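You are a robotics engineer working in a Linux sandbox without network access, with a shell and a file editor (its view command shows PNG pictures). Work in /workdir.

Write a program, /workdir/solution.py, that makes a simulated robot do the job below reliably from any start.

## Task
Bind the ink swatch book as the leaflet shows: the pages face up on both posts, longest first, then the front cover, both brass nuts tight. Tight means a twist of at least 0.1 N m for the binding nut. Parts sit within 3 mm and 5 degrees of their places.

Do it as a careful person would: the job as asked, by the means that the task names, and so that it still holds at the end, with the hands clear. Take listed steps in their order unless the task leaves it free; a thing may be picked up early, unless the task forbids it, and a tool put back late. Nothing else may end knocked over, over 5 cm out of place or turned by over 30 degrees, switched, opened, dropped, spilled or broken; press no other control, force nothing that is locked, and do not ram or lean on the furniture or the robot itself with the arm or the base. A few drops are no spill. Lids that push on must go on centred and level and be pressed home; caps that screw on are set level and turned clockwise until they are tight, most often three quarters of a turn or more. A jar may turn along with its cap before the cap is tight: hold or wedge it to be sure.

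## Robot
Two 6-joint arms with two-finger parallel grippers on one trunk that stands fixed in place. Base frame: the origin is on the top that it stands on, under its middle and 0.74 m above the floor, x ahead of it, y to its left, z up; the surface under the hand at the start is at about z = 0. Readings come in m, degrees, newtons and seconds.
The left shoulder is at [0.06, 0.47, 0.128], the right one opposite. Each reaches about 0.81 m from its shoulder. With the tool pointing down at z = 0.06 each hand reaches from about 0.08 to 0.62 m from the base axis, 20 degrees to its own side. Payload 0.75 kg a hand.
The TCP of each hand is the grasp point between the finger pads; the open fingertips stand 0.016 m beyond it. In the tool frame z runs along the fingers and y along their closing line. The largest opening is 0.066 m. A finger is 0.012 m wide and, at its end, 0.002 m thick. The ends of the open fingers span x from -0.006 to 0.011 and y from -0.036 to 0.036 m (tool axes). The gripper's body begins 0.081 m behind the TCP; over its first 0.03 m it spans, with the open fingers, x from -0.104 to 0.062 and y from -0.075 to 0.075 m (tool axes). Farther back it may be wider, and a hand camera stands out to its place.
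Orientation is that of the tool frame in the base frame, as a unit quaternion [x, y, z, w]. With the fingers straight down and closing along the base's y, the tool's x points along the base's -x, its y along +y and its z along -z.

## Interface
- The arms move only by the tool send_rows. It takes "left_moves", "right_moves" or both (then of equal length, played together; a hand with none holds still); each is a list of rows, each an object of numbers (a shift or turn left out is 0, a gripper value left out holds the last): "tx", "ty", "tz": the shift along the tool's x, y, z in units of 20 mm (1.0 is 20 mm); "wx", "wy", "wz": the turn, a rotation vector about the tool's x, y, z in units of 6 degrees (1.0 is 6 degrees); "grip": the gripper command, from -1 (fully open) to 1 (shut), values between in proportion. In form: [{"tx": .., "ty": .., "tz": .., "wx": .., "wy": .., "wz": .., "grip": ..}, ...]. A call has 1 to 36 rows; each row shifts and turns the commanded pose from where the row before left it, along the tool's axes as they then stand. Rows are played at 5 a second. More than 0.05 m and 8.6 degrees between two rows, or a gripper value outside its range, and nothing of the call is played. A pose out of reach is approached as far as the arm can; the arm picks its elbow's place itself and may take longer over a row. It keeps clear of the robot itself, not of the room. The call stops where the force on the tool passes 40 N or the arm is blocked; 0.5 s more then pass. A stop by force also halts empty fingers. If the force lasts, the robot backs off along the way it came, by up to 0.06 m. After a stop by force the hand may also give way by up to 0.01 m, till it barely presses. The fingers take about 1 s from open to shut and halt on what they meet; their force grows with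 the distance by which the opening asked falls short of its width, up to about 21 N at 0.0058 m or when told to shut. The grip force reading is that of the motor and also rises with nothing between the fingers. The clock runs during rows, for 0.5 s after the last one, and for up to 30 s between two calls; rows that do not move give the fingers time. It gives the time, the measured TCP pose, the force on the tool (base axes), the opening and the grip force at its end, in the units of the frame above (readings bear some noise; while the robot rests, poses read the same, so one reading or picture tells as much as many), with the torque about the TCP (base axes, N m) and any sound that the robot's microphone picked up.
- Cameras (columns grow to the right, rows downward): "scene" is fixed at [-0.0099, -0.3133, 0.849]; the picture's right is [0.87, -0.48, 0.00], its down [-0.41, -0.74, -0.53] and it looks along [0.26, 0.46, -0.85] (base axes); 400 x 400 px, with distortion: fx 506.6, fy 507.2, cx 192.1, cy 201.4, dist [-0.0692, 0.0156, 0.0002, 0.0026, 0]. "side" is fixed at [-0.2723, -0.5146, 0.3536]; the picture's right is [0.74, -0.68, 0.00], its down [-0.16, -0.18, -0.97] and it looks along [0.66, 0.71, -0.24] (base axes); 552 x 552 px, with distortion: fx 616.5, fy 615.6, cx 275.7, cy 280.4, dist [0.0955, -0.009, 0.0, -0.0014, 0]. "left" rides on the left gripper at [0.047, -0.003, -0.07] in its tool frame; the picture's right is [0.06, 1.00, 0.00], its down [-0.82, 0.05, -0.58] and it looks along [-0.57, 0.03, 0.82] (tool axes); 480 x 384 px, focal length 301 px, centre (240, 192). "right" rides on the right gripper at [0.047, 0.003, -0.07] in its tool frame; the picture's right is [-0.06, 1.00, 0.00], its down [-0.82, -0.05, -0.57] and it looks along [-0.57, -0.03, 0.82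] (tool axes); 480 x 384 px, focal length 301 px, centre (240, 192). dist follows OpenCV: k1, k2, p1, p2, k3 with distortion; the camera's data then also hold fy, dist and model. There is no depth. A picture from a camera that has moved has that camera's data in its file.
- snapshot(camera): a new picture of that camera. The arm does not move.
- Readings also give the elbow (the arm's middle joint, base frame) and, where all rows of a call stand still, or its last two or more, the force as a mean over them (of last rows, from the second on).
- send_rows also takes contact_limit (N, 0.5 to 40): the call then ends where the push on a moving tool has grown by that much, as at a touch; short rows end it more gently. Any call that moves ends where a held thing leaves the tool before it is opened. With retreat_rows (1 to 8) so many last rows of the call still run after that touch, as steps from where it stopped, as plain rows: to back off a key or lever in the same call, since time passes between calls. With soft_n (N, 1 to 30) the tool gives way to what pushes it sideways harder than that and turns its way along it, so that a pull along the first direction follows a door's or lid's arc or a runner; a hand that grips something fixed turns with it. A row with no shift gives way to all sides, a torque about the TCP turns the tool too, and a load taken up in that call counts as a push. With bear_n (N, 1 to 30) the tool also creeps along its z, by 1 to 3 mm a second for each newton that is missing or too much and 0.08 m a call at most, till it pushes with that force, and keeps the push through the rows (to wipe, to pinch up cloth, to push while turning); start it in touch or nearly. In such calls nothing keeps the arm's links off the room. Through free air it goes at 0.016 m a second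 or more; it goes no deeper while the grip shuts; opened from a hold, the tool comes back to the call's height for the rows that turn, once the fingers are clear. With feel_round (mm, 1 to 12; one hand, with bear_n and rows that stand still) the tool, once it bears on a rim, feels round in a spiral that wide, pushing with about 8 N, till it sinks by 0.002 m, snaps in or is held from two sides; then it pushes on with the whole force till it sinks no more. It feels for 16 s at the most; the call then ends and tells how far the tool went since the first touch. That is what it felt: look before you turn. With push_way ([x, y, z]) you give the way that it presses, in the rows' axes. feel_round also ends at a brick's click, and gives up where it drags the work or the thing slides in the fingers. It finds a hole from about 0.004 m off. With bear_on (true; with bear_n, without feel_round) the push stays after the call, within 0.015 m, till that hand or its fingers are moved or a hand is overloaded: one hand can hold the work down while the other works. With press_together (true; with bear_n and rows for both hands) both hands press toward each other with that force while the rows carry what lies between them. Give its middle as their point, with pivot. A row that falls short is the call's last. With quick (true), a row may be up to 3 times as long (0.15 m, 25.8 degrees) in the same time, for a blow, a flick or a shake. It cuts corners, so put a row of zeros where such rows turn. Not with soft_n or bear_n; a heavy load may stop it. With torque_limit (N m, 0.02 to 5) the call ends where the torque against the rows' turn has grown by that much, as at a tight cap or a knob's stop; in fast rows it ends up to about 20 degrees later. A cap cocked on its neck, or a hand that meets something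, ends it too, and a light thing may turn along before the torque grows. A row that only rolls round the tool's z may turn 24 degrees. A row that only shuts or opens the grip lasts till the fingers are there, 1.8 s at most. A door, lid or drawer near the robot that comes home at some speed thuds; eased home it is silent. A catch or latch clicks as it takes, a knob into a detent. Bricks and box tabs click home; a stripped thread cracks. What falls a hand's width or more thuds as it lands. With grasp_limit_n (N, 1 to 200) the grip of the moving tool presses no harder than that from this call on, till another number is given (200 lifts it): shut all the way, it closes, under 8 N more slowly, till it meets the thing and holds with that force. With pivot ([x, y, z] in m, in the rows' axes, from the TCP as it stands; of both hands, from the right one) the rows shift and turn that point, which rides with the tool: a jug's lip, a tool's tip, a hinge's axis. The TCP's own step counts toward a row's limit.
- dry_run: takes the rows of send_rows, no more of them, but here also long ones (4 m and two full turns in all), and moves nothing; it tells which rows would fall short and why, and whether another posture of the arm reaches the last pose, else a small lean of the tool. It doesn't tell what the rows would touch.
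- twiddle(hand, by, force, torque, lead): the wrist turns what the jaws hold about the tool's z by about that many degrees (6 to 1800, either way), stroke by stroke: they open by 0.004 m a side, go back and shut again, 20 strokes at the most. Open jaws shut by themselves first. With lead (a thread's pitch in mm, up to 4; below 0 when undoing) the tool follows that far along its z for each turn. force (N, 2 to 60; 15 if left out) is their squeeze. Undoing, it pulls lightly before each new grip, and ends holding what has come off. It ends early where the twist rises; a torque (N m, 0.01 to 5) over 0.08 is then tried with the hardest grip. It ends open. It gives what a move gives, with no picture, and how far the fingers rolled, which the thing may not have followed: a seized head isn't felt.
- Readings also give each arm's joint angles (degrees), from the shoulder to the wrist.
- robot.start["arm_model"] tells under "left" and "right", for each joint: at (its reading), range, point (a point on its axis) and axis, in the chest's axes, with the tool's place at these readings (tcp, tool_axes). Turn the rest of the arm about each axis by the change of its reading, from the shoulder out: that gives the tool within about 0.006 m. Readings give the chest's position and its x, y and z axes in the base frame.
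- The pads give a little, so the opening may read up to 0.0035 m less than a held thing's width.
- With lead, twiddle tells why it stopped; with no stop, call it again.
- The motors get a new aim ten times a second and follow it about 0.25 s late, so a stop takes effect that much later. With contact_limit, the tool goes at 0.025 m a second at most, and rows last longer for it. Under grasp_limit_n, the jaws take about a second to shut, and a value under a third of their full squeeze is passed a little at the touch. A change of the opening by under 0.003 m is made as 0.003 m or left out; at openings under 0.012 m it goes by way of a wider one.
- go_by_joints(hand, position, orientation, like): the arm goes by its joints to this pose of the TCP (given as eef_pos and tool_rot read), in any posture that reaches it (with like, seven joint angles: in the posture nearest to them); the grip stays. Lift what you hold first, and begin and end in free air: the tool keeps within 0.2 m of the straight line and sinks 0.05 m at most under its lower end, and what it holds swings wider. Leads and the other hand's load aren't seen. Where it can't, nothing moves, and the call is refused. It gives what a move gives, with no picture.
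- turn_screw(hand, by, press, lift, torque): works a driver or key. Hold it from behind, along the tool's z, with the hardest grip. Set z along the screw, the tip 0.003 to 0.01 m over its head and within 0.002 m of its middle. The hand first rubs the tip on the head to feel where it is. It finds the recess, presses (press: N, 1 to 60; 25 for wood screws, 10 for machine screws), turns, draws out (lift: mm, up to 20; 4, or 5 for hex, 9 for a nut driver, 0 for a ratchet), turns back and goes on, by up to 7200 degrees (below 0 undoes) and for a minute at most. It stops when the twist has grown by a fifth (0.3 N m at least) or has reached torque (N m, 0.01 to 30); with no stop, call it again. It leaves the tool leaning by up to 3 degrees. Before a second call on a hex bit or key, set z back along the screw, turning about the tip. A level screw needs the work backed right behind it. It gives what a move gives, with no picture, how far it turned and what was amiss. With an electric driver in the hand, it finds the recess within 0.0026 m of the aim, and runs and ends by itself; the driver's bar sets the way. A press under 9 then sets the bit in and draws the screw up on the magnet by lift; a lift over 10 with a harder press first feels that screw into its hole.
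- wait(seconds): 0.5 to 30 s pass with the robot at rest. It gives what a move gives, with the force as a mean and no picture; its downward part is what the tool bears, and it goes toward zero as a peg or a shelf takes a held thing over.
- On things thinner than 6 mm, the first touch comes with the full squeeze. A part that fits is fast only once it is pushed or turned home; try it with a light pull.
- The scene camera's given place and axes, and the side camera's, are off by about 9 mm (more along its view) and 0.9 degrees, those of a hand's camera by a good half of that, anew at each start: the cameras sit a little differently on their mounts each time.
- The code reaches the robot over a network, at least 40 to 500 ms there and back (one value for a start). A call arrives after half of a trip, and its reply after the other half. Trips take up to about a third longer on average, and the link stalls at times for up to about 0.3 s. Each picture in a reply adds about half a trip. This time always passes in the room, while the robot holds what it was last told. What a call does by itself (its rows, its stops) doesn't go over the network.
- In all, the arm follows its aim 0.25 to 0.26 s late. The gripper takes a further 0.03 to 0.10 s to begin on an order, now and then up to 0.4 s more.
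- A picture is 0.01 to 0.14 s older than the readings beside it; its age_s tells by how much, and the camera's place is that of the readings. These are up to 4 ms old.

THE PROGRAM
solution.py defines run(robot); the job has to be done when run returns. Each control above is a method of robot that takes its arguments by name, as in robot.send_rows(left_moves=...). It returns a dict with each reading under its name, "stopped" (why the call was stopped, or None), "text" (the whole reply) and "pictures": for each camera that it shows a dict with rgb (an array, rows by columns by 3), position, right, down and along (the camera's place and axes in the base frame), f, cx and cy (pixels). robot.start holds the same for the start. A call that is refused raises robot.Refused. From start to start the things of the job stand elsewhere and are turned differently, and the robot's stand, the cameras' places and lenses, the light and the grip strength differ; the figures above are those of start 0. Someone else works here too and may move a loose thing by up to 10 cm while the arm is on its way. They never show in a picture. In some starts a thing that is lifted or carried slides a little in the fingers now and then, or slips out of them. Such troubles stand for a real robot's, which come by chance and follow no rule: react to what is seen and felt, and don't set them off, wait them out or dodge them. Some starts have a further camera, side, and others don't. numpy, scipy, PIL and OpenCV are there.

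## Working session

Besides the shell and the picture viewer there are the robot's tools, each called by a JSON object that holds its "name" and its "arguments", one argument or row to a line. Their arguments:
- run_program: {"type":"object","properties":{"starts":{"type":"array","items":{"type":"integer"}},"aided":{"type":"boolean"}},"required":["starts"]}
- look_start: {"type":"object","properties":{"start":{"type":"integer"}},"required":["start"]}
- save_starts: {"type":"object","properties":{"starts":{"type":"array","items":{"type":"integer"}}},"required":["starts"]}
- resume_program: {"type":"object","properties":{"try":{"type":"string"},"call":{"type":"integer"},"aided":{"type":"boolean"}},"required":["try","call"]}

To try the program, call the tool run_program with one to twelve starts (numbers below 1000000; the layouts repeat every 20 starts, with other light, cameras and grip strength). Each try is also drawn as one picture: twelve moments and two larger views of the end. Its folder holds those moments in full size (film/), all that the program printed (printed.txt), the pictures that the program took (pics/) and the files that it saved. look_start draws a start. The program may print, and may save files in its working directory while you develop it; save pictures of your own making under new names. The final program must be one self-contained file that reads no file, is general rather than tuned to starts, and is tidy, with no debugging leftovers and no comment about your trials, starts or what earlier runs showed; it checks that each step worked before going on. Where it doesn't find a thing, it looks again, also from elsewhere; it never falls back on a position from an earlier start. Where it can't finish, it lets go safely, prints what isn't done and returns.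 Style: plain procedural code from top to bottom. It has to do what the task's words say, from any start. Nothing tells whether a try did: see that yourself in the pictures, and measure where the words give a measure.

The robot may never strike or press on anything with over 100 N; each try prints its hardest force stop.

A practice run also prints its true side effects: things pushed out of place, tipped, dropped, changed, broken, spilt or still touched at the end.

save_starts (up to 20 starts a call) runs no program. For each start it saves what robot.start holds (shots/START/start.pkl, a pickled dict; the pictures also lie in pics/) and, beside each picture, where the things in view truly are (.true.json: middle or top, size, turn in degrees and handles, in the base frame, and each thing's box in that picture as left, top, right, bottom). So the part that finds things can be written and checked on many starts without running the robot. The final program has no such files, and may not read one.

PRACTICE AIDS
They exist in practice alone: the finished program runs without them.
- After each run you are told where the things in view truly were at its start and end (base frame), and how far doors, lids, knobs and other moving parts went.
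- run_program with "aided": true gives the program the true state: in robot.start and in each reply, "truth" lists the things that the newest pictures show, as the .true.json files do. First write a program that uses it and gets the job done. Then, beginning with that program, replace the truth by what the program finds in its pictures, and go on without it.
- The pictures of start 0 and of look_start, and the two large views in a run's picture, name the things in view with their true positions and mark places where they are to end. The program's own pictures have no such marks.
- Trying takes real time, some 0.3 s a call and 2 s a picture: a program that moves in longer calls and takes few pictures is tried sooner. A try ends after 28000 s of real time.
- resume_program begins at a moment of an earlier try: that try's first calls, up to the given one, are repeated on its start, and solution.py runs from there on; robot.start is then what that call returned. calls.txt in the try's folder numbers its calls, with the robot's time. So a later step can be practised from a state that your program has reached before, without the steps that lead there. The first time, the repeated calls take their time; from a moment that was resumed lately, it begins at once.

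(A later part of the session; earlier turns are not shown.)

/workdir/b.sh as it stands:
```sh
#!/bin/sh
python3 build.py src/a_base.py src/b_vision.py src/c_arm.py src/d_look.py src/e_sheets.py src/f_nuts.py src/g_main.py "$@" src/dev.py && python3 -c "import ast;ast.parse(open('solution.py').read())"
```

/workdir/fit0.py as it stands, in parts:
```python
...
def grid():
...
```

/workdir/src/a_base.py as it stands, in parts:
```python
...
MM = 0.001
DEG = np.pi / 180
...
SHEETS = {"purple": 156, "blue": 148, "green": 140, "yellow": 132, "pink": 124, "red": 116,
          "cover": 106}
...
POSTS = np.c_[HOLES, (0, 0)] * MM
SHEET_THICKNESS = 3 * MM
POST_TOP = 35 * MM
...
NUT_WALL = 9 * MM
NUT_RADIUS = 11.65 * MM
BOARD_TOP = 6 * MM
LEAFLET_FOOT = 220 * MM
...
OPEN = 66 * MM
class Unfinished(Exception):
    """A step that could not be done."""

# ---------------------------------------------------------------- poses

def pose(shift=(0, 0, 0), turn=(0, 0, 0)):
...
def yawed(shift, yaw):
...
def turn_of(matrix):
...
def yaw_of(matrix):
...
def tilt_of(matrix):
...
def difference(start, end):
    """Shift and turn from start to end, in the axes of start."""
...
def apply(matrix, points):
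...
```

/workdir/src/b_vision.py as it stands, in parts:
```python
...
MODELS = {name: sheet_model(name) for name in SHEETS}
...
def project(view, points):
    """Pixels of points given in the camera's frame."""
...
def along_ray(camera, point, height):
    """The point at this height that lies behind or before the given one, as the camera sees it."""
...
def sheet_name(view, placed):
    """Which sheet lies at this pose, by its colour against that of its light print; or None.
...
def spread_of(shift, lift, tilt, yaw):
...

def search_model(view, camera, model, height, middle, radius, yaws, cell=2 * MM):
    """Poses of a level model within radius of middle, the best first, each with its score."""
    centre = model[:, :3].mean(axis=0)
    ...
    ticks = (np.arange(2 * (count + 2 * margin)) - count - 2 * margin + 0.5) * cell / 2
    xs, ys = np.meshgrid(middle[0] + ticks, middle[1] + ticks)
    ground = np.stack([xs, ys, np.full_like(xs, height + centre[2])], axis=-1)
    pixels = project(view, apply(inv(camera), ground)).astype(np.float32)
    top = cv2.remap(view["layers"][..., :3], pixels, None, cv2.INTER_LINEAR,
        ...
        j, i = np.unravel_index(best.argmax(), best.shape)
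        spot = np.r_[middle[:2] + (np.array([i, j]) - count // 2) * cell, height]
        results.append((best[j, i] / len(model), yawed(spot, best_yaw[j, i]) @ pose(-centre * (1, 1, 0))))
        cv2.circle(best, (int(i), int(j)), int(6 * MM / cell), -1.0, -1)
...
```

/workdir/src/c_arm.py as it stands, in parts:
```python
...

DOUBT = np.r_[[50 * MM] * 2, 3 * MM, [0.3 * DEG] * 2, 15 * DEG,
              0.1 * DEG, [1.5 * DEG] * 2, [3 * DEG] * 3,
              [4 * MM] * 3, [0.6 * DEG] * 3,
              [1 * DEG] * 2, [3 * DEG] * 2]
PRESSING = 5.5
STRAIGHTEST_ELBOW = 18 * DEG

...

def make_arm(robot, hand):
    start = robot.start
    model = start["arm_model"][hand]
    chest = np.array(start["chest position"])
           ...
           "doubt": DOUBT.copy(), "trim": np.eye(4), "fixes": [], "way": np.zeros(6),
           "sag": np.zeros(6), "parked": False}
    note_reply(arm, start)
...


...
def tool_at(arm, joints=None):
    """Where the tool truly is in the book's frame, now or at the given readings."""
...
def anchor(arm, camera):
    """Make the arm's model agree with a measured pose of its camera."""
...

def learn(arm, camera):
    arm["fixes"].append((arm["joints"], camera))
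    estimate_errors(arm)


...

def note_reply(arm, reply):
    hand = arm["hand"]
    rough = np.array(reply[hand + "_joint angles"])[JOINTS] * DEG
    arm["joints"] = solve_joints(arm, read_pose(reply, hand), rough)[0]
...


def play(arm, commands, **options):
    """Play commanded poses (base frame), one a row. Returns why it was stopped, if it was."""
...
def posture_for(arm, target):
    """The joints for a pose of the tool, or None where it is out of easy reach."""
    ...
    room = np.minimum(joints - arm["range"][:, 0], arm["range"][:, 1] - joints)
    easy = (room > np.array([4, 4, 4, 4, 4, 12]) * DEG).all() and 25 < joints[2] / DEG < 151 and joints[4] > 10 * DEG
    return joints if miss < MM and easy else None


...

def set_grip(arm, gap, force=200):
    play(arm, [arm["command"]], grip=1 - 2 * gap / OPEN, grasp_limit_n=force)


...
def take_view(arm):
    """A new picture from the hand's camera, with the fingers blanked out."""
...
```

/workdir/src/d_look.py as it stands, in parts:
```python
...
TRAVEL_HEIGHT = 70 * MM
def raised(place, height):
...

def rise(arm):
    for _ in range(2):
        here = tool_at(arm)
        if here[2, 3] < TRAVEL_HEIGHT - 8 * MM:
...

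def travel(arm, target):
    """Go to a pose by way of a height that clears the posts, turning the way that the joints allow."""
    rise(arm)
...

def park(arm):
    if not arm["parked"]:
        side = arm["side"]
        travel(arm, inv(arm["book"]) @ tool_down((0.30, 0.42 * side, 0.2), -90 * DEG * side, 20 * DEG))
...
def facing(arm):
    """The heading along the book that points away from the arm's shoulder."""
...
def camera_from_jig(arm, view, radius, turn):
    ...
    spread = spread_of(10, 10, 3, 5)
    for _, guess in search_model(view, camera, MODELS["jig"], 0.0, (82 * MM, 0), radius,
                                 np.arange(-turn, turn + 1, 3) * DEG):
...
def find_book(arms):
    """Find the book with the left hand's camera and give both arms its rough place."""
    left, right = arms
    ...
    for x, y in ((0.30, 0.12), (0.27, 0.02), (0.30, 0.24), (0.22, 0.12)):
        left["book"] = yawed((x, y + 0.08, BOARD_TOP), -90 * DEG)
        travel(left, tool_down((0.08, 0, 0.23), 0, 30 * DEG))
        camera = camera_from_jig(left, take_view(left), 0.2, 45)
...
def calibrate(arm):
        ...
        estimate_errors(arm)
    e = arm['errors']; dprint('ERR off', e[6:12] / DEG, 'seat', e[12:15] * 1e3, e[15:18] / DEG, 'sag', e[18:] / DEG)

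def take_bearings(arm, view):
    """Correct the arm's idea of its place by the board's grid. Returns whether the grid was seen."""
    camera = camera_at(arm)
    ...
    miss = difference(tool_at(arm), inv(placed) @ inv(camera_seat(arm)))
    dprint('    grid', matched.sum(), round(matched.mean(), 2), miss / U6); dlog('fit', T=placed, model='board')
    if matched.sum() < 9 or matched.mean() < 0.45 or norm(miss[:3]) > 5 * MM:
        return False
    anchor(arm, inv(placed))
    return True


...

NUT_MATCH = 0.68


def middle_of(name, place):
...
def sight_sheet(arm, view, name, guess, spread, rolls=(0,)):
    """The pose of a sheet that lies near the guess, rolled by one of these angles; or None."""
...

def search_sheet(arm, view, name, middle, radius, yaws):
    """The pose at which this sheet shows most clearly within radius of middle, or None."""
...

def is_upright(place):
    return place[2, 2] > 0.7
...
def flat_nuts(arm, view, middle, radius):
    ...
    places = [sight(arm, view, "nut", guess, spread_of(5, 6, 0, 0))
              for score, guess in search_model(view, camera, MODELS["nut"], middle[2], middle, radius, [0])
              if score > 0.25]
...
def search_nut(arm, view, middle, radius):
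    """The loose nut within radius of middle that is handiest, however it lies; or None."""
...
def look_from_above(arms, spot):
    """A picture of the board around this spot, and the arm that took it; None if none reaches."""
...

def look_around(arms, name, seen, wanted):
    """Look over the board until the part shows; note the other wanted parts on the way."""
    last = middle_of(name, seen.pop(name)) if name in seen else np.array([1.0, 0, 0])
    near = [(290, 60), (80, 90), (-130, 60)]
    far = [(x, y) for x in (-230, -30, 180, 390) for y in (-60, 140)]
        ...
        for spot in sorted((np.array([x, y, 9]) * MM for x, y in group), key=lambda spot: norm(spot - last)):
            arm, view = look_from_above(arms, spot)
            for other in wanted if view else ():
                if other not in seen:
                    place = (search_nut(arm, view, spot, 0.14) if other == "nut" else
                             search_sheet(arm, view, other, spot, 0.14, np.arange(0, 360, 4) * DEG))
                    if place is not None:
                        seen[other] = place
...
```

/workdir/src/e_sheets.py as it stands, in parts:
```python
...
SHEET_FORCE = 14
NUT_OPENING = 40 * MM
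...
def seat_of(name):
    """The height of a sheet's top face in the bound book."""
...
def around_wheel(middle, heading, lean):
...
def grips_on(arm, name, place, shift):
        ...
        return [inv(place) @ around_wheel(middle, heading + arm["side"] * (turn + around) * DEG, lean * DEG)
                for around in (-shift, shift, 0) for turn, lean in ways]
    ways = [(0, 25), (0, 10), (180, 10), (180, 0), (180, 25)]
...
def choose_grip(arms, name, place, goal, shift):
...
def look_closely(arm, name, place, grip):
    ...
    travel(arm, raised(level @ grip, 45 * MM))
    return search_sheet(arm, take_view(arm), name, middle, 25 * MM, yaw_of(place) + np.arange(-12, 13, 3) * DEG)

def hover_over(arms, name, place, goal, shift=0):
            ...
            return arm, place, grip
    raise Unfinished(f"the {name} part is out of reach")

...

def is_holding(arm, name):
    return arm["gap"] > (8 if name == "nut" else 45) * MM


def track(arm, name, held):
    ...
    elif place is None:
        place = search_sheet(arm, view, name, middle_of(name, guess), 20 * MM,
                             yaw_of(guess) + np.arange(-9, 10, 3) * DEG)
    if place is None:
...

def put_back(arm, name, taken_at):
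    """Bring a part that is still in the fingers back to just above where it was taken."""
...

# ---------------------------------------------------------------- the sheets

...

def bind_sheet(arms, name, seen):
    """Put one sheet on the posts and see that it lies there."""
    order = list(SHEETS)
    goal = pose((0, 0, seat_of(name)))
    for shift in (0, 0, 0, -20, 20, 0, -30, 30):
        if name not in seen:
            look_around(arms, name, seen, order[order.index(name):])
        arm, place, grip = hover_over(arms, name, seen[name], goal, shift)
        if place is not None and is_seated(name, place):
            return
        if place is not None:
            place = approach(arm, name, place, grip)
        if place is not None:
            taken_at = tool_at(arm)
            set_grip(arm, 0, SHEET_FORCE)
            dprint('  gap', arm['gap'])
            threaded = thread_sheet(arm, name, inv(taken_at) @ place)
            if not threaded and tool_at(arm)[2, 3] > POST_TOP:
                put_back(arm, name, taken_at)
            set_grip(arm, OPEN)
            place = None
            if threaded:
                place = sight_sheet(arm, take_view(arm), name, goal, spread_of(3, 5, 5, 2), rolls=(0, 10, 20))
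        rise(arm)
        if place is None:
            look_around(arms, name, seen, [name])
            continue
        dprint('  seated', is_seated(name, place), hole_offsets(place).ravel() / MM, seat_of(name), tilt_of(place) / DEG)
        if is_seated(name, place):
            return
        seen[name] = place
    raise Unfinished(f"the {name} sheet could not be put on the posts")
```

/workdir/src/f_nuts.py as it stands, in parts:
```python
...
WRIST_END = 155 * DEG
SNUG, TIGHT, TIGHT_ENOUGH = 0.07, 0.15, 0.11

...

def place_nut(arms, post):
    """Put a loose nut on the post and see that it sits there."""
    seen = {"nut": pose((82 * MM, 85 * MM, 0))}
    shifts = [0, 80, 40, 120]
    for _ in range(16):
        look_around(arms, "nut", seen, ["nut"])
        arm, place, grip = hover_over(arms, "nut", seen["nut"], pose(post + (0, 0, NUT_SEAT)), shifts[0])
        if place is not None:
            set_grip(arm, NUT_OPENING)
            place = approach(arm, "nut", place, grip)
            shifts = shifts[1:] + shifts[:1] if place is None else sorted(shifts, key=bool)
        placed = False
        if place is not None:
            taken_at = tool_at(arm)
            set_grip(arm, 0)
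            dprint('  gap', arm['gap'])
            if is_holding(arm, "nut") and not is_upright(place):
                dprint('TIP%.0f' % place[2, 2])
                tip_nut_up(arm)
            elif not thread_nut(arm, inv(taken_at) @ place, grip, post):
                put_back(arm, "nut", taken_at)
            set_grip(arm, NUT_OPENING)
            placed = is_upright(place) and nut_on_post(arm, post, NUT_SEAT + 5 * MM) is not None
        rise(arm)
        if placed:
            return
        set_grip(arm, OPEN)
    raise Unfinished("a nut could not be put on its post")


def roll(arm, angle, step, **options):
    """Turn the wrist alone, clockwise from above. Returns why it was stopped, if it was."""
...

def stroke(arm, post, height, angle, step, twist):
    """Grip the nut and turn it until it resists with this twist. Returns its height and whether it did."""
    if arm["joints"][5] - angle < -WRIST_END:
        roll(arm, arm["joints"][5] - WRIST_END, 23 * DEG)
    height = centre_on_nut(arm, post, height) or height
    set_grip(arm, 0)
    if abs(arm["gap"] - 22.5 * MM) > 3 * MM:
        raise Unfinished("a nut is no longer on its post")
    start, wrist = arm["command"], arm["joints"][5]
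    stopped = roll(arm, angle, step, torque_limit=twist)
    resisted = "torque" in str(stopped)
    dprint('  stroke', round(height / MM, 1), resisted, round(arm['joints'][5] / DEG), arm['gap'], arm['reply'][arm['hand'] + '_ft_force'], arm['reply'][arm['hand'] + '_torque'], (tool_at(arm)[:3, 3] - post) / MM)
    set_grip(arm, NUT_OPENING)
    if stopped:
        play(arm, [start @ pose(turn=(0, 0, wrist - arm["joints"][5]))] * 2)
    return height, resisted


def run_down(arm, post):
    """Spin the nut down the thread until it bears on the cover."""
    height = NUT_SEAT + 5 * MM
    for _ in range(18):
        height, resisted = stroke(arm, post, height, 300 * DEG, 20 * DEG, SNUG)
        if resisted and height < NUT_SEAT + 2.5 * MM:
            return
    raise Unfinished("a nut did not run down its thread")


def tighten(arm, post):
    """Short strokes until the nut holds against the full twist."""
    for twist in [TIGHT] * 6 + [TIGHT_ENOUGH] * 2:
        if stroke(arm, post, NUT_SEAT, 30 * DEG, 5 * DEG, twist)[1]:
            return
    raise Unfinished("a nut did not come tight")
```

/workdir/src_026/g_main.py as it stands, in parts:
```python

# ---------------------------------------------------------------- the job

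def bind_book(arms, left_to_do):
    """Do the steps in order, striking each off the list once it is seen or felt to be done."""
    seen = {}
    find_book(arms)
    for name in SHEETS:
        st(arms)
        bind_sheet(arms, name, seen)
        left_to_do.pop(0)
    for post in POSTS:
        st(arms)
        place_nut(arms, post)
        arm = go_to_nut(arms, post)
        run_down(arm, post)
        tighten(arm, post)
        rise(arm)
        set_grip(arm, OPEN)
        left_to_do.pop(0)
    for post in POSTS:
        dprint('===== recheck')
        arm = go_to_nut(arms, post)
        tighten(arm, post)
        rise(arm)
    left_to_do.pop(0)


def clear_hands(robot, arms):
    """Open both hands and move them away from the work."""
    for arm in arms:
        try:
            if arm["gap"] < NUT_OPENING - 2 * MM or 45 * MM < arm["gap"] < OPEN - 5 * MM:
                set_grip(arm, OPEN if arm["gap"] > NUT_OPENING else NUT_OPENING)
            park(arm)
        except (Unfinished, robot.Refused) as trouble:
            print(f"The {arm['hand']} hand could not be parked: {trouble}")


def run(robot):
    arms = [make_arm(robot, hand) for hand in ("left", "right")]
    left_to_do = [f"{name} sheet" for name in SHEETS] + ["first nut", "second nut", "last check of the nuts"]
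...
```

View /workdir/v/a.png

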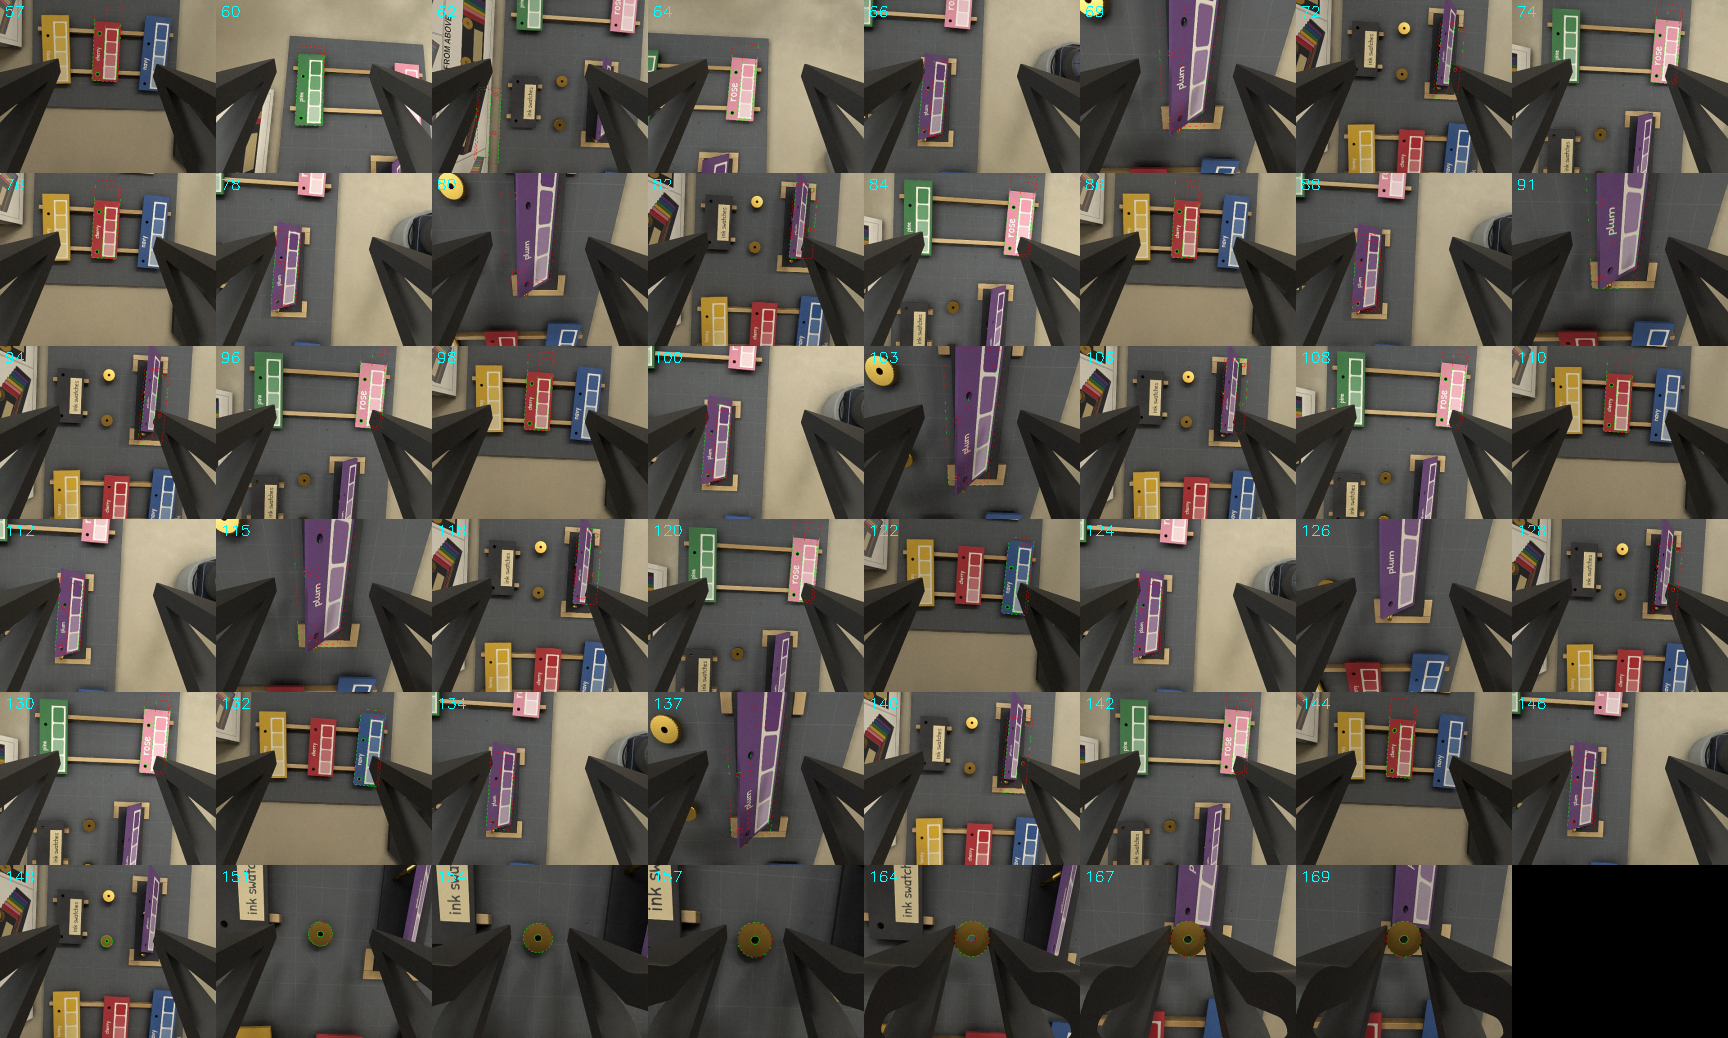

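```bash
cd /workdir && python3 - <<'EOF'
p='src/b_vision.py'; s=open(p).read()
s=s.replace('''def search_model(view, camera, model, height, middle, radius, yaws, cell=2 * MM):
    """Poses of a level model within radius of middle, the best first, each with its score."""''','''def search_model(view, camera, model, plane, radius, yaws, cell=2 * MM):
    """Poses of a model that lies in this plane, within radius of its origin: the best few, with their scores."""''')
s=s.replace('''    xs, ys = np.meshgrid(middle[0] + ticks, middle[1] + ticks)
    ground = np.stack([xs, ys, np.full_like(xs, height + centre[2])], axis=-1)
    pixels = project(view, apply(inv(camera), ground)).astype(np.float32)''','''    xs, ys = np.meshgrid(ticks, ticks)
    ground = np.stack([xs, ys, np.full_like(xs, centre[2])], axis=-1)
    pixels = project(view, apply(inv(camera) @ plane, ground)).astype(np.float32)''')
s=s.replace('''        spot = np.r_[middle[:2] + (np.array([i, j]) - count // 2) * cell, height]
        results.append((best[j, i] / len(model), yawed(spot, best_yaw[j, i]) @ pose(-centre * (1, 1, 0))))''','''        spot = np.array([i - count // 2, j - count // 2, 0]) * cell
        results.append((best[j, i] / len(model), plane @ yawed(spot, best_yaw[j, i]) @ pose(-centre * (1, 1, 0))))''')
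open(p,'w').write(s)

p='src/d_look.py'; s=open(p).read()
s=s.replace('''MODELS["jig"], 0.0, (82 * MM, 0), radius,''','''MODELS["jig"], pose((82 * MM, 0, 0)), radius,''')
old=s[s.index('def search_sheet'):s.index('def is_upright')]
new='''def search_sheet(arm, view, name, planes, radius, yaws):
    """The pose at which this sheet shows most clearly in one of these planes, or None."""
    camera = camera_at(arm)
    guesses = [found for plane in planes for found in search_model(view, camera, MODELS[name], plane, radius, yaws)]
    for score, guess in sorted(guesses, key=lambda found: -found[0])[:5]:
        if score > 0.25:
            dprint('   score', round(score, 2))
            place = sight_sheet(arm, view, name, guess, spread_of(5, 6, 5, 4), (0, 18, -18))
            if place is not None and sheet_name(view, inv(camera) @ place) == name:
                _, y, z = middle_of(name, place)
                if y < LEAFLET_FOOT and -15 * MM < z < TRAVEL_HEIGHT:
                    return place
    return None


def search_near(arm, view, name, guess):
    """The pose of a sheet that has moved a little from the guess, or None."""
    plane = guess @ pose(middle_of(name, np.eye(4)))
    return search_sheet(arm, view, name, [plane], 25 * MM, np.arange(-12, 13, 3) * DEG)


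'''
s=s.replace(old,new)
s=s.replace('''MODELS["nut"], middle[2], middle, radius, [0])''','''MODELS["nut"], pose(middle), radius, [0])''')
s=s.replace('''            arm, view = look_from_above(arms, spot)
            for other in wanted if view else ():
                if other not in seen:
                    place = (search_nut(arm, view, spot, 0.14) if other == "nut" else
                             search_sheet(arm, view, other, spot, 0.14, np.arange(0, 360, 4) * DEG))''','''            arm, view = look_from_above(arms, spot)
            planes = [pose(spot)] + (LEANING_ON_POSTS if norm(spot - POSTS[1]) < 0.2 else [])
            for other in wanted if view else ():
                if other not in seen:
                    place = (search_nut(arm, view, spot, 0.14) if other == "nut" else
                             search_sheet(arm, view, other, planes, 0.14, np.arange(0, 360, 4) * DEG))''')
s=s.replace('''NUT_MATCH = 0.68
''','''NUT_MATCH = 0.68
LEANING_ON_POSTS = [pose(POSTS[1] + (0, 0, POST_TOP + SHEET_THICKNESS), (roll * DEG, 0, 0)) for roll in (42, -42)]
''')
open(p,'w').write(s)

p='src/e_sheets.py'; s=open(p).read()
s=s.replace('''    return search_sheet(arm, take_view(arm), name, middle, 25 * MM, yaw_of(place) + np.arange(-12, 13, 3) * DEG)''','''    return search_near(arm, take_view(arm), name, place)''')
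s=s.replace('''        place = search_sheet(arm, view, name, middle_of(name, guess), 20 * MM,
                             yaw_of(guess) + np.arange(-9, 10, 3) * DEG)''','''        place = search_near(arm, view, name, guess)''')
open(p,'w').write(s)
EOF
cat > c54.py <<'EOF'
exec(open('t2.py').read())
import re
for r,last in (('030_start2',114),('031_start2',147),('031_start1',120),('031_start3',70)):
  V=views(r); prev=None; o=[]
  for k in sorted(V):
    if not 45<k<last: continue
    v,arm=load_view(V[k]); c=arm['camera']
    if c[2,3]<.15 and prev is None: continue
    if c[2,3]<.2: p=search_near(arm,v,'purple',prev) if prev is not None else None
    else:
        spot=along_ray(c,apply(c,(0,0,1)),.009)
        if norm(spot-POSTS[1])>.2: continue
        p=search_sheet(arm,v,'purple',[pose(spot)]+LEANING_ON_POSTS,.14,np.arange(0,360,4)*DEG)
        if p is not None: prev=p
    o.append(f"{k}{'n' if c[2,3]<.2 else ''}:"+('-' if p is None else '%.0f,%.0f,%.0f/%.0f'%(*p[:3,3]/MM,turn_of(p)[0]/DEG)))
  print(r,' '.join(o))
EOF
python3 c54.py
```

```text
030_start2 55:1,3,25/44 63:- 67:-0,1,24/41 69n:0,2,23/42 71:1,2,24/41 75:1,1,27/41 77:0,1,24/41 79n:-0,1,23/42 81:1,6,35/38 85:4,1,47/61 87:0,1,24/41 89n:0,2,24/42 91:0,2,24/41 95:1,1,27/41 97:0,1,23/41 101:-
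031_start2 54:17,5,27/43 62:- 66:18,4,25/47 69n:18,4,25/47 72:- 74:- 78:18,4,25/47 80n:18,4,24/47 82:- 84:- 88:18,4,25/47 91n:18,4,24/47 94:- 96:- 100:18,4,25/47 103n:18,4,25/47 106:- 108:- 112:18,4,26/45 115n:18,4,25/47 118:- 120:- 124:18,4,25/47 126n:18,4,24/47 128:- 130:- 134:18,4,25/47 137n:18,4,25/48 140:- 142:- 146:18,4,25/47
031_start1 46:- 50:8,-7,21/34 54n:- 57:- 59:- 63:8,-6,15/32 67n:9,-7,20/37 70:- 72:- 76:8,-6,15/31 80n:- 83:- 85:- 89:8,-7,15/31 93n:8,-8,28/37 96:- 98:- 102:9,-6,15/30 106n:7,-7,27/37 109:- 111:- 115:8,-6,15/31 119n:-
031_start3 49:29,-5,25/37 54n:31,-5,21/40 58:- 60:30,-5,25/44 64:30,-6,26/35 69n:31,-6,21/40
```

```bash
cd /workdir; python3 - <<'EOF'
import re,glob,pickle
import numpy as np
for r in sorted(glob.glob('runs/029_start*')):
    L=[e for e in pickle.load(open(r+'/log.pkl','rb')) if e['kind']=='call']
    o=''; gf=[]; fm=0
    for e in L:
        if e['name']!='send_rows': continue
        h='left' if 'left_moves' in e['args'] else 'right'; R=e['r']
        fm=max(fm,np.linalg.norm(R[h+'_ft_force']))
        if 'torque_limit' in e['args']:
            t=e['args']['torque_limit']; s='torque' in str(R['stopped'])
            o+={.07:'s',.15:'T',.11:'e'}[t]+(('(%.2f)'%abs(R[h+'_torque'][2])) if s else '')
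            gf.append(R[h+'_gripper_force'])
    print(r[9:],np.median(gf),round(fm,1),o)
EOF
```

```text
start100 32.9 13.6 ssssssss(0.18)T(0.23)ssssssss(0.17)T(0.07)T(0.25)T(0.08)
start101 33.0 14.4 ssssssss(0.21)T(0.25)ssssssss(0.20)T(0.23)T(0.19)T(0.21)
start102 20.0 13.0 ssssssss(0.24)TT(0.16)ssssssss(0.17)TTTT(0.09)T(0.15)T(0.11)
start103 32.849999999999994 13.5 ssssssss(0.19)T(0.15)ssssssss(0.14)T(0.31)T(0.18)T(0.24)
start104 22.9 12.9 ssssssss(0.18)T(0.09)ssssssss(0.25)T(0.15)T(0.11)T(0.12)
start105 33.150000000000006 13.2 ssssssss(0.19)T(0.20)ssssssss(0.18)T(0.15)T(0.24)T(0.26)
start106 33.1 13.3 ssssssss(0.14)T(0.12)ssssssss(0.17)T(0.25)T(0.29)T(0.20)
start107 30.9 12.7 ssssssss(0.21)T(0.24)ssssssss(0.19)T(0.14)T(0.13)T(0.27)
start108 20.0 10.5 ssssssss(0.19)T(0.14)ssssssss(0.22)T(0.06)TT(0.14)T(0.06)
start109 25.0 13.2 ssssssss(0.20)T(0.22)ssssssss(0.19)T(0.09)T(0.09)T(0.13)
start110 29.05 14.1 ssssssss(0.15)T(0.21)ssssssss(0.18)T(0.22)T(0.27)T(0.19)
start111 33.0 12.4 ssssssss(0.19)T(0.24)ssssssss(0.19)T(0.18)T(0.21)T(0.27)
```

```bash
cd /workdir && head -c 1500 c45.py
```

```text
# reach coverage for moved parts
exec(open('t2.py').read())
st0=pickle.load(open('shots/0/start.pkl','rb'))
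class Rb: start=st0
rng=np.random.default_rng(0)
for bc in [(0.318,0.13),(0.318,0.08),(0.368,0.18),(0.368,0.08),(0.318,0.03)]:
    arms=[make_arm(Rb,h) for h in('left','right')]
    for a in arms: a['book']=yawed((bc[0]-0.06,bc[1]+0.082,BOARD_TOP),-90*DEG)
    out={}; t=time.time()
    for n in list(SHEETS)+['nut']:
        bad=[];N=0
        while N<(16 if n!='nut' else 50):
            ang=rng.uniform(0,6.283); d=0.1*np.array([np.cos(ang),np.sin(ang),0])
            if n=='nut':
                p=pose(np.array([rng.choice([37,127])+rng.uniform(-25,25),85+rng.uniform(-25,25),12])*MM+d); goal=pose(POSTS[1]+(0,0,NUT_SEAT))
            else:
                u,v,y=NOM[n]; p=yawed(np.array([u,v,12])*MM+d,(y+rng.uniform(-30,30))*DEG)@pose((-SHEETS[n]/2*MM,0,0)); goal=pose((0,0,seat_of(n)))
            m=middle_of(n,p)/MM
            if not(-248<m[0]<400 and -75<m[1]<195): continue
            N+=1
            if choose_grip(arms,n,p,goal,0)[0] is None: bad.append(tuple(int(q) for q in m[:2]))
        if bad: out[n]=bad
    print(bc,out,round(time.time()-t))
```

```bash
cd /workdir && sed -i 's/for around in (-shift, shift, 0) for turn, lean in ways/for around in (-shift, shift, 0, -90, 90) for turn, lean in ways/' src/e_sheets.py && cat > c55.py <<'EOF'
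exec(open('t2.py').read())
st0=pickle.load(open('shots/0/start.pkl','rb'))
class Rb: start=st0
rng=np.random.default_rng(0)
for bc in [(0.318,0.13),(0.318,0.08),(0.368,0.18),(0.368,0.08),(0.318,0.03)]:
    arms=[make_arm(Rb,h) for h in('left','right')]
    for a in arms: a['book']=yawed((bc[0]-0.06,bc[1]+0.082,BOARD_TOP),-90*DEG)
    arms[1]['parked']=True
    o=[]
    for x,y in ((20,70),(140,110)):
      for yaw in range(0,360,30):
        p=yawed((x*MM,y*MM,NUT_RADIUS),yaw*DEG)@pose(turn=(0,np.pi/2,0))@pose((0,0,NUT_WALL/2))
        a,g=choose_grip(arms,'nut',p,p,0)
        if a is None: o.append('--'); continue
        T=p@g; off=(yaw_of(T)/DEG-yaw)%360-180
        o.append('%s%d/%d'%(a['hand'][0],round(off),round(tilt_of(T)/DEG)))
    tip=[posture_for(a,raised(around_wheel(np.array([82-102*a['side'],100,15])*MM,facing(a)+np.pi,-45*DEG),h)) is not None for a in arms for h in(0,.05)]
    print(bc,' '.join(o),tip)
EOF
python3 c55.py
```

```text
(0.318, 0.13) l0/25 l0/25 l0/25 l0/25 l0/25 l0/25 l0/25 l0/25 l0/25 l0/25 l0/25 l0/25 r0/25 r0/25 l15/25 l0/25 l0/25 l0/25 l0/25 l-15/25 l0/25 l0/25 l0/25 l0/25 [True, True, True, True]
(0.318, 0.08) l0/25 l0/25 l0/25 l0/25 l0/25 l0/25 l0/25 l0/25 l0/25 l0/25 l0/25 l0/25 r0/25 r0/25 r-15/25 l15/25 l0/25 l0/25 l0/25 l-15/25 l0/25 l0/25 r0/25 r15/25 [True, True, True, True]
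(0.368, 0.18) l0/25 l0/25 l0/25 l0/25 l0/25 l0/25 l0/25 l0/25 l-15/25 l0/25 l0/25 l0/25 l0/25 l0/25 l0/25 l0/25 l0/25 l0/25 l0/25 l0/25 l0/25 l0/25 l0/25 l0/25 [True, True, True, True]
(0.368, 0.08) l0/25 l0/25 l0/25 l0/25 l0/25 l0/25 l0/25 l0/25 l0/25 l0/25 l0/25 l0/25 r0/25 r0/25 l0/0 l0/0 l15/25 l0/25 l0/25 l-15/25 l0/25 l0/25 r0/25 r15/25 [True, True, True, True]
(0.318, 0.03) l0/25 l0/25 l0/25 l0/25 l0/25 l0/25 l0/25 l-15/25 l0/25 l0/25 l0/25 l0/25 r0/25 r0/25 r0/25 r-15/25 l15/25 l0/25 l0/25 r0/25 l0/25 r0/25 r0/25 r15/25 [True, True, True, True]
```

```bash
cd /workdir && cp -r src src_031 && python3 - <<'EOF'
def sub(p,old,new,count=1):
    s=open(p).read()
    assert old in s,(p,old)
    open(p,'w').write(s.replace(old,new) if count==0 else s.replace(old,new,count))

# ---- arm
p='src/c_arm.py'
sub(p,'''"sag": np.zeros(6), "parked": False}''','''"sag": np.zeros(6), "parked": False, "taken_at": None}''')
sub(p,'''def make_arm(robot, hand):
''','''def make_arm(robot, hand):
    """All that is known about one arm, as a dict."""
''')
sub(p,'''DOUBT = np.r_[[50 * MM] * 2, 3 * MM, [0.3 * DEG] * 2, 15 * DEG,
              0.1 * DEG, [1.5 * DEG] * 2, [3 * DEG] * 3,
              [4 * MM] * 3, [0.6 * DEG] * 3,
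              [1 * DEG] * 2, [3 * DEG] * 2]
PRESSING = 5.5
''','''DOUBT = np.r_[[50 * MM] * 2, 3 * MM, [0.3 * DEG] * 2, 15 * DEG,  # the book's pose
              0.1 * DEG, [1.5 * DEG] * 2, [3 * DEG] * 3,         # the joints' offsets
              [4 * MM] * 3, [0.6 * DEG] * 3,                     # the camera's seat
              [1 * DEG] * 2, [3 * DEG] * 2]                      # bending, per metre of lever
PRESSING = 5.5  # N; more than the joints' friction accounts for
''')
sub(p,'''def learn(arm, camera):
''','''def learn(arm, camera):
    """Add a measured pose of the arm's camera to what its model is fitted to."""
''')
sub(p,'''def note_reply(arm, reply):
''','''def note_reply(arm, reply):
    """Take in the readings; the tool's pose gives the joints more finely than they are read."""
''')
sub(p,'''    easy = (room > np.array([4, 4, 4, 4, 4, 12]) * DEG).all() and 25 < joints[2] / DEG < 151 and joints[4] > 10 * DEG
    return joints if miss < MM and easy else None''','''    within = (room > np.array([4, 4, 4, 4, 4, 12]) * DEG).all()
    easy = 25 * DEG < joints[2] < 151 * DEG and joints[4] > 10 * DEG
    return joints if miss < MM and within and easy else None''')
sub(p,'''def set_grip(arm, gap, force=200):
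    play(arm, [arm["command"]], grip=1 - 2 * gap / OPEN, grasp_limit_n=force)
''','''def open_grip(arm, gap):
    play(arm, [arm["command"]], grip=1 - 2 * gap / OPEN, grasp_limit_n=FULL_FORCE)
    arm["taken_at"] = None


def shut_grip(arm, force=FULL_FORCE):
    play(arm, [arm["command"]], grip=1, grasp_limit_n=force)
    arm["taken_at"] = tool_at(arm)
''')
sub(p,'''STRAIGHTEST_ELBOW = 18''','''FULL_FORCE = 200
STRAIGHTEST_ELBOW = 18''')

# ---- looking
p='src/d_look.py'
sub(p,'''def rise(arm):
''','''def rise(arm):
    """Go straight up to a height that clears the posts."""
''')
sub(p,'''"""Go to a pose by way of a height that clears the posts, turning the way that the joints allow."""''','''"""Go to a pose over the top of the posts, turning the way that the joints allow."""''')
sub(p,'''def park(arm):
''','''def park(arm):
    """Take the arm back to its own side, out of the other's way."""
''')
sub(p,'''    """Find the book with the left hand's camera and give both arms its rough place."""''','''    """Look over the top with the left hand's camera until the book shows; tell both arms its place."""''')
sub(p,'''        left["book"] = yawed((x, y + 0.08, BOARD_TOP), -90 * DEG)
''','''        left["book"] = yawed((x, y + 0.08, BOARD_TOP), -90 * DEG)  # a trial frame to aim the camera by
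''')
sub(p,'''    dprint('    grid', matched.sum(), round(matched.mean(), 2), miss / U6); dlog''','''    dprint('    grid', matched.sum(), round(matched.mean(), 2), miss / U6); dlog''')
sub(p,'''    e = arm['errors']; dprint('ERR off', e[6:12] / DEG, 'seat', e[12:15] * 1e3, e[15:18] / DEG, 'sag', e[18:] / DEG)''','''    dprint('ERR', arm['errors'][6:12] / DEG, arm['errors'][12:18] / U6, arm['errors'][18:] / DEG)''')
sub(p,'''    """Correct the arm's idea of its place by the board's grid. Returns whether the grid was seen."""''','''    """Correct the arm's idea of its place by the board's grid, if enough of that shows."""''')
sub(p,'''    if matched.sum() < 9 or matched.mean() < 0.45 or norm(miss[:3]) > 5 * MM:
        return False
    anchor(arm, inv(placed))
    return True
''','''    if matched.sum() >= 9 and matched.mean() >= 0.45 and norm(miss[:3]) < 5 * MM:
        anchor(arm, inv(placed))
''')
s=open(p).read()
old=s[s.index('def look_around'):]
new='''def look_around(arms, name, seen, wanted=()):
    """Look over the board from one spot after another until the part shows.

    Begins where it was last seen, else at the book. Notes the other wanted parts on the way.
    """
    last = middle_of(name, seen.pop(name)) if name in seen else POSTS[1]
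    along_middle = [(x, y) for x, y in ((290, 60), (80, 90), (-130, 60))]
    along_sides = [(x, y) for x in (-230, -30, 180, 390) for y in (-60, 140)]
    for spots in (along_middle, along_sides, along_middle):
        for spot in sorted((np.array([x, y, 9]) * MM for x, y in spots), key=lambda spot: norm(spot - last)):
            arm, view = look_from_above(arms, spot)
            planes = [pose(spot)] + (LEANING_ON_POSTS if norm(spot - POSTS[1]) < 0.2 else [])
            for other in (name, *wanted) if view else ():
                if other not in seen:
                    place = (search_nut(arm, view, spot, 0.14) if other == "nut" else
                             search_sheet(arm, view, other, planes, 0.14, np.arange(0, 360, 4) * DEG))
                    if place is not None:
                        seen[other] = place
                        dprint('FOUND', other, place[:3, 3] / MM, yaw_of(place) / DEG, tilt_of(place) / DEG)
            if name in seen:
                return
    raise Unfinished(f"{title(name)} was not found")
'''.replace('[(x, y) for x, y in ((290, 60), (80, 90), (-130, 60))]','[(290, 60), (80, 90), (-130, 60)]')
open(p,'w').write(s.replace(old,new))
sub('src/a_base.py','''# ---------------------------------------------------------------- poses
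''','''def title(name):
    return {"nut": "a loose nut", "cover": "the front cover"}.get(name, f"the {name} page")


# ---------------------------------------------------------------- poses
''')

# ---- sheets
p='src/e_sheets.py'
sub(p,'''raise Unfinished(f"the {name} part is out of reach")''','''raise Unfinished(f"{title(name)} is out of reach")''')
s=open(p).read()
old=s[s.index('def put_back'):s.index('# ---------------------------------------------------------------- the sheets')]
new='''def put_back(arm):
    """Bring a part that was lifted and is still in the fingers back to where it was taken."""
    taken_at = arm["taken_at"]
    if taken_at is not None and is_holding(arm) and norm(difference(taken_at, tool_at(arm))[:3]) > 6 * MM:
        dprint('  PUT BACK')
        travel(arm, raised(taken_at, 4 * MM))


'''
s=s.replace(old,new)
s=s.replace('''def is_holding(arm, name):
    return arm["gap"] > (8 if name == "nut" else 45) * MM
''','''def is_holding(arm):
    """Whether there is something between the shut fingers."""
    return arm["gap"] > 8 * MM
''').replace('is_holding(arm, name)','is_holding(arm)')
old=s[s.index('def bind_sheet'):]
new='''def bind_sheet(arms, name, seen):
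    """Put one sheet on the posts and see that it lies there."""
    goal = pose((0, 0, seat_of(name)))
    if name not in seen:
        look_around(arms, name, seen, [other for other in SHEETS if seat_of(other) > seat_of(name)])
    for shift in (0, 0, 0, -20, 20, 0, -30, 30):
        arm, place, grip = hover_over(arms, name, seen[name], goal, shift)
        if place is not None and is_seated(name, place):
            return
        if place is not None:
            place = approach(arm, name, place, grip)
        if place is not None:
            shut_grip(arm, SHEET_FORCE)
            dprint('  gap', arm['gap'])
            threaded = thread_sheet(arm, name, inv(arm["taken_at"]) @ place)
            if not threaded and tool_at(arm)[2, 3] > POST_TOP:
                put_back(arm)
            open_grip(arm, OPEN)
            place = None
            if threaded:
                seen[name] = goal
                place = sight_sheet(arm, take_view(arm), name, goal, spread_of(3, 5, 5, 2), (0, 10, 20))
        rise(arm)
        if place is None:
            look_around(arms, name, seen)
            continue
        dprint('  seated', is_seated(name, place), hole_offsets(place).ravel() / MM, seat_of(name), tilt_of(place) / DEG)
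        if is_seated(name, place):
            return
        seen[name] = place
    raise Unfinished(f"{title(name)} could not be put on the posts")
'''
open(p,'w').write(s.replace(old,new))

# ---- nuts
p='src/f_nuts.py'
s=open(p).read()
old=s[s.index('def place_nut'):s.index('def roll')]
new='''def place_nut(arms, post):
    """Put a loose nut on the post and see that it sits there."""
    seen = {}
    shifts = [0, 80, 40, 120]
    for _ in range(16):
        look_around(arms, "nut", seen)
        arm, place, grip = hover_over(arms, "nut", seen["nut"], pose(post + (0, 0, NUT_SEAT)), shifts[0])
        if place is not None:
            open_grip(arm, NUT_OPENING)
            place = approach(arm, "nut", place, grip)
            shifts = shifts[1:] + shifts[:1] if place is None else [0, 80, 40, 120]
        placed = False
        if place is not None:
            shut_grip(arm)
            dprint('  gap', arm['gap'])
            if is_holding(arm) and not is_upright(place):
                dprint('TIP%.0f' % place[2, 2])
                tip_nut_up(arm)
            elif not thread_nut(arm, inv(arm["taken_at"]) @ place, grip, post):
                put_back(arm)
            open_grip(arm, NUT_OPENING)
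            placed = is_upright(place) and nut_on_post(arm, post, NUT_SEAT + 5 * MM) is not None
        rise(arm)
        if placed:
            return
        open_grip(arm, OPEN)
    raise Unfinished("a nut could not be put on its post")


'''
s=s.replace(old,new)
old=s[s.index('def stroke'):]
new='''def stroke(arm, post, height, angle, step, twist):
    """Grip the nut and turn it by this angle, or until it resists with this twist.

    Returns the height of its top (None if there is no nut) and whether it resisted.
    """
    if arm["joints"][5] - angle < -WRIST_END:
        roll(arm, arm["joints"][5] - WRIST_END, 23 * DEG)
    height = centre_on_nut(arm, post, height) or height
    shut_grip(arm)
    if abs(arm["gap"] - 2 * NUT_RADIUS) > 3.5 * MM:
        open_grip(arm, NUT_OPENING)
        return None, False
    start, wrist = arm["command"], arm["joints"][5]
    stopped = roll(arm, angle, step, torque_limit=twist)
    dprint('  stroke', round(height / MM, 1), "torque" in str(stopped), round(arm['joints'][5] / DEG), arm['gap'], arm['reply'][arm['hand'] + '_ft_force'], arm['reply'][arm['hand'] + '_torque'], (tool_at(arm)[:3, 3] - post) / MM)
    open_grip(arm, NUT_OPENING)
    if stopped:
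        play(arm, [start @ pose(turn=(0, 0, wrist - arm["joints"][5]))] * 2)
    return height, "torque" in str(stopped)


def run_down(arm, post):
    """Spin the nut down the thread. Returns whether it came to bear on the cover."""
    height = NUT_SEAT + 5 * MM
    for _ in range(18):
        height, resisted = stroke(arm, post, height, 300 * DEG, 20 * DEG, SNUG)
        if height is None:
            break
        if resisted and height < NUT_SEAT + 2.5 * MM:
            return True
    return False


def tighten(arm, post):
    """Give the nut short strokes. Returns whether it holds against the full twist."""
    return any(stroke(arm, post, NUT_SEAT, 30 * DEG, 5 * DEG, twist)[1] for twist in [TIGHT] * 6 + [TIGHT_ENOUGH] * 2)


def fasten_nut(arms, post):
    """Put a nut on the post and screw it tight."""
    place_nut(arms, post)
    for _ in range(3):
        arm = go_to_nut(arms, post)
        tight = run_down(arm, post) and tighten(arm, post)
        gone = not tight and nut_on_post(arm, post, NUT_SEAT + 2 * MM) is None
        rise(arm)
        open_grip(arm, OPEN)
        if tight:
            return
        if gone:
            place_nut(arms, post)
    raise Unfinished("a nut did not come tight")


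def check_nut(arms, post):
    """Try the nut once more, since the other one may have pressed the stack together."""
    arm = go_to_nut(arms, post)
    tight = tighten(arm, post) or run_down(arm, post) and tighten(arm, post)
    rise(arm)
    if not tight:
        raise Unfinished("a nut did not stay tight")
'''
s=s.replace(old,new).replace('set_grip(arm, NUT_OPENING)','open_grip(arm, NUT_OPENING)')
s=s.replace("SNUG, TIGHT, TIGHT_ENOUGH = 0.07, 0.15, 0.11","SNUG, TIGHT, TIGHT_ENOUGH = 0.07, 0.15, 0.11  # N m")
open(p,'w').write(s)

open('src/g_main.py','w').write('''

# ---------------------------------------------------------------- the job

def bind_book(arms, left_to_do):
    """Do the steps in order, striking each off the list once it is seen or felt to be done."""
    seen = {}
    find_book(arms)
    for name in SHEETS:
        st(arms)
        bind_sheet(arms, name, seen)
        left_to_do.pop(0)
    for post in POSTS:
        st(arms)
        fasten_nut(arms, post)
        left_to_do.pop(0)
    for post in POSTS:
        dprint('===== recheck')
        check_nut(arms, post)
    left_to_do.pop(0)


def clear_hands(robot, arms):
    """Set down what a hand still holds, let go, and move both hands away from the work."""
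    for arm in arms:
        try:
            if arm["taken_at"] is not None:
                put_back(arm)
                open_grip(arm, min(arm["gap"] + 16 * MM, OPEN))
            park(arm)
        except (Unfinished, robot.Refused) as trouble:
            print(f"The {arm['hand']} hand could not be cleared: {trouble}.")


def run(robot):
    arms = [make_arm(robot, hand) for hand in ("left", "right")]
    left_to_do = [title(name) for name in SHEETS] + ["the first nut", "the second nut", "the last check of the nuts"]
    try:
        bind_book(arms, left_to_do)
        print("The book is bound and both nuts are tight.")
    except (Unfinished, robot.Refused) as trouble:
        print(f"Stopped: {trouble}. Not done: {', '.join(left_to_do)}.")
    clear_hands(robot, arms)
''')
EOF
grep -n "set_grip" src/*.py; cat > final.sh <<'EOF'
#!/bin/sh
# final program: sources without the dev lines
cat src/a_base.py src/b_vision.py src/c_arm.py src/d_look.py src/e_sheets.py src/f_nuts.py src/g_main.py | grep -Ev '^\s*(dprint|dlog|st)\(' > final.py
python3 -c "import ast;ast.parse(open('final.py').read())" && grep -n "dprint\|dlog\|U6" final.py; wc -l final.py; awk 'length>120{print FILENAME": "FNR": "length}' final.py
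EOF
chmod +x final.sh; ./final.sh; python3 -m pyflakes final.py 2>&1 | head
```

```text
1399 final.py
final.py: 890: 121
python3.13: No module named pyflakes
```

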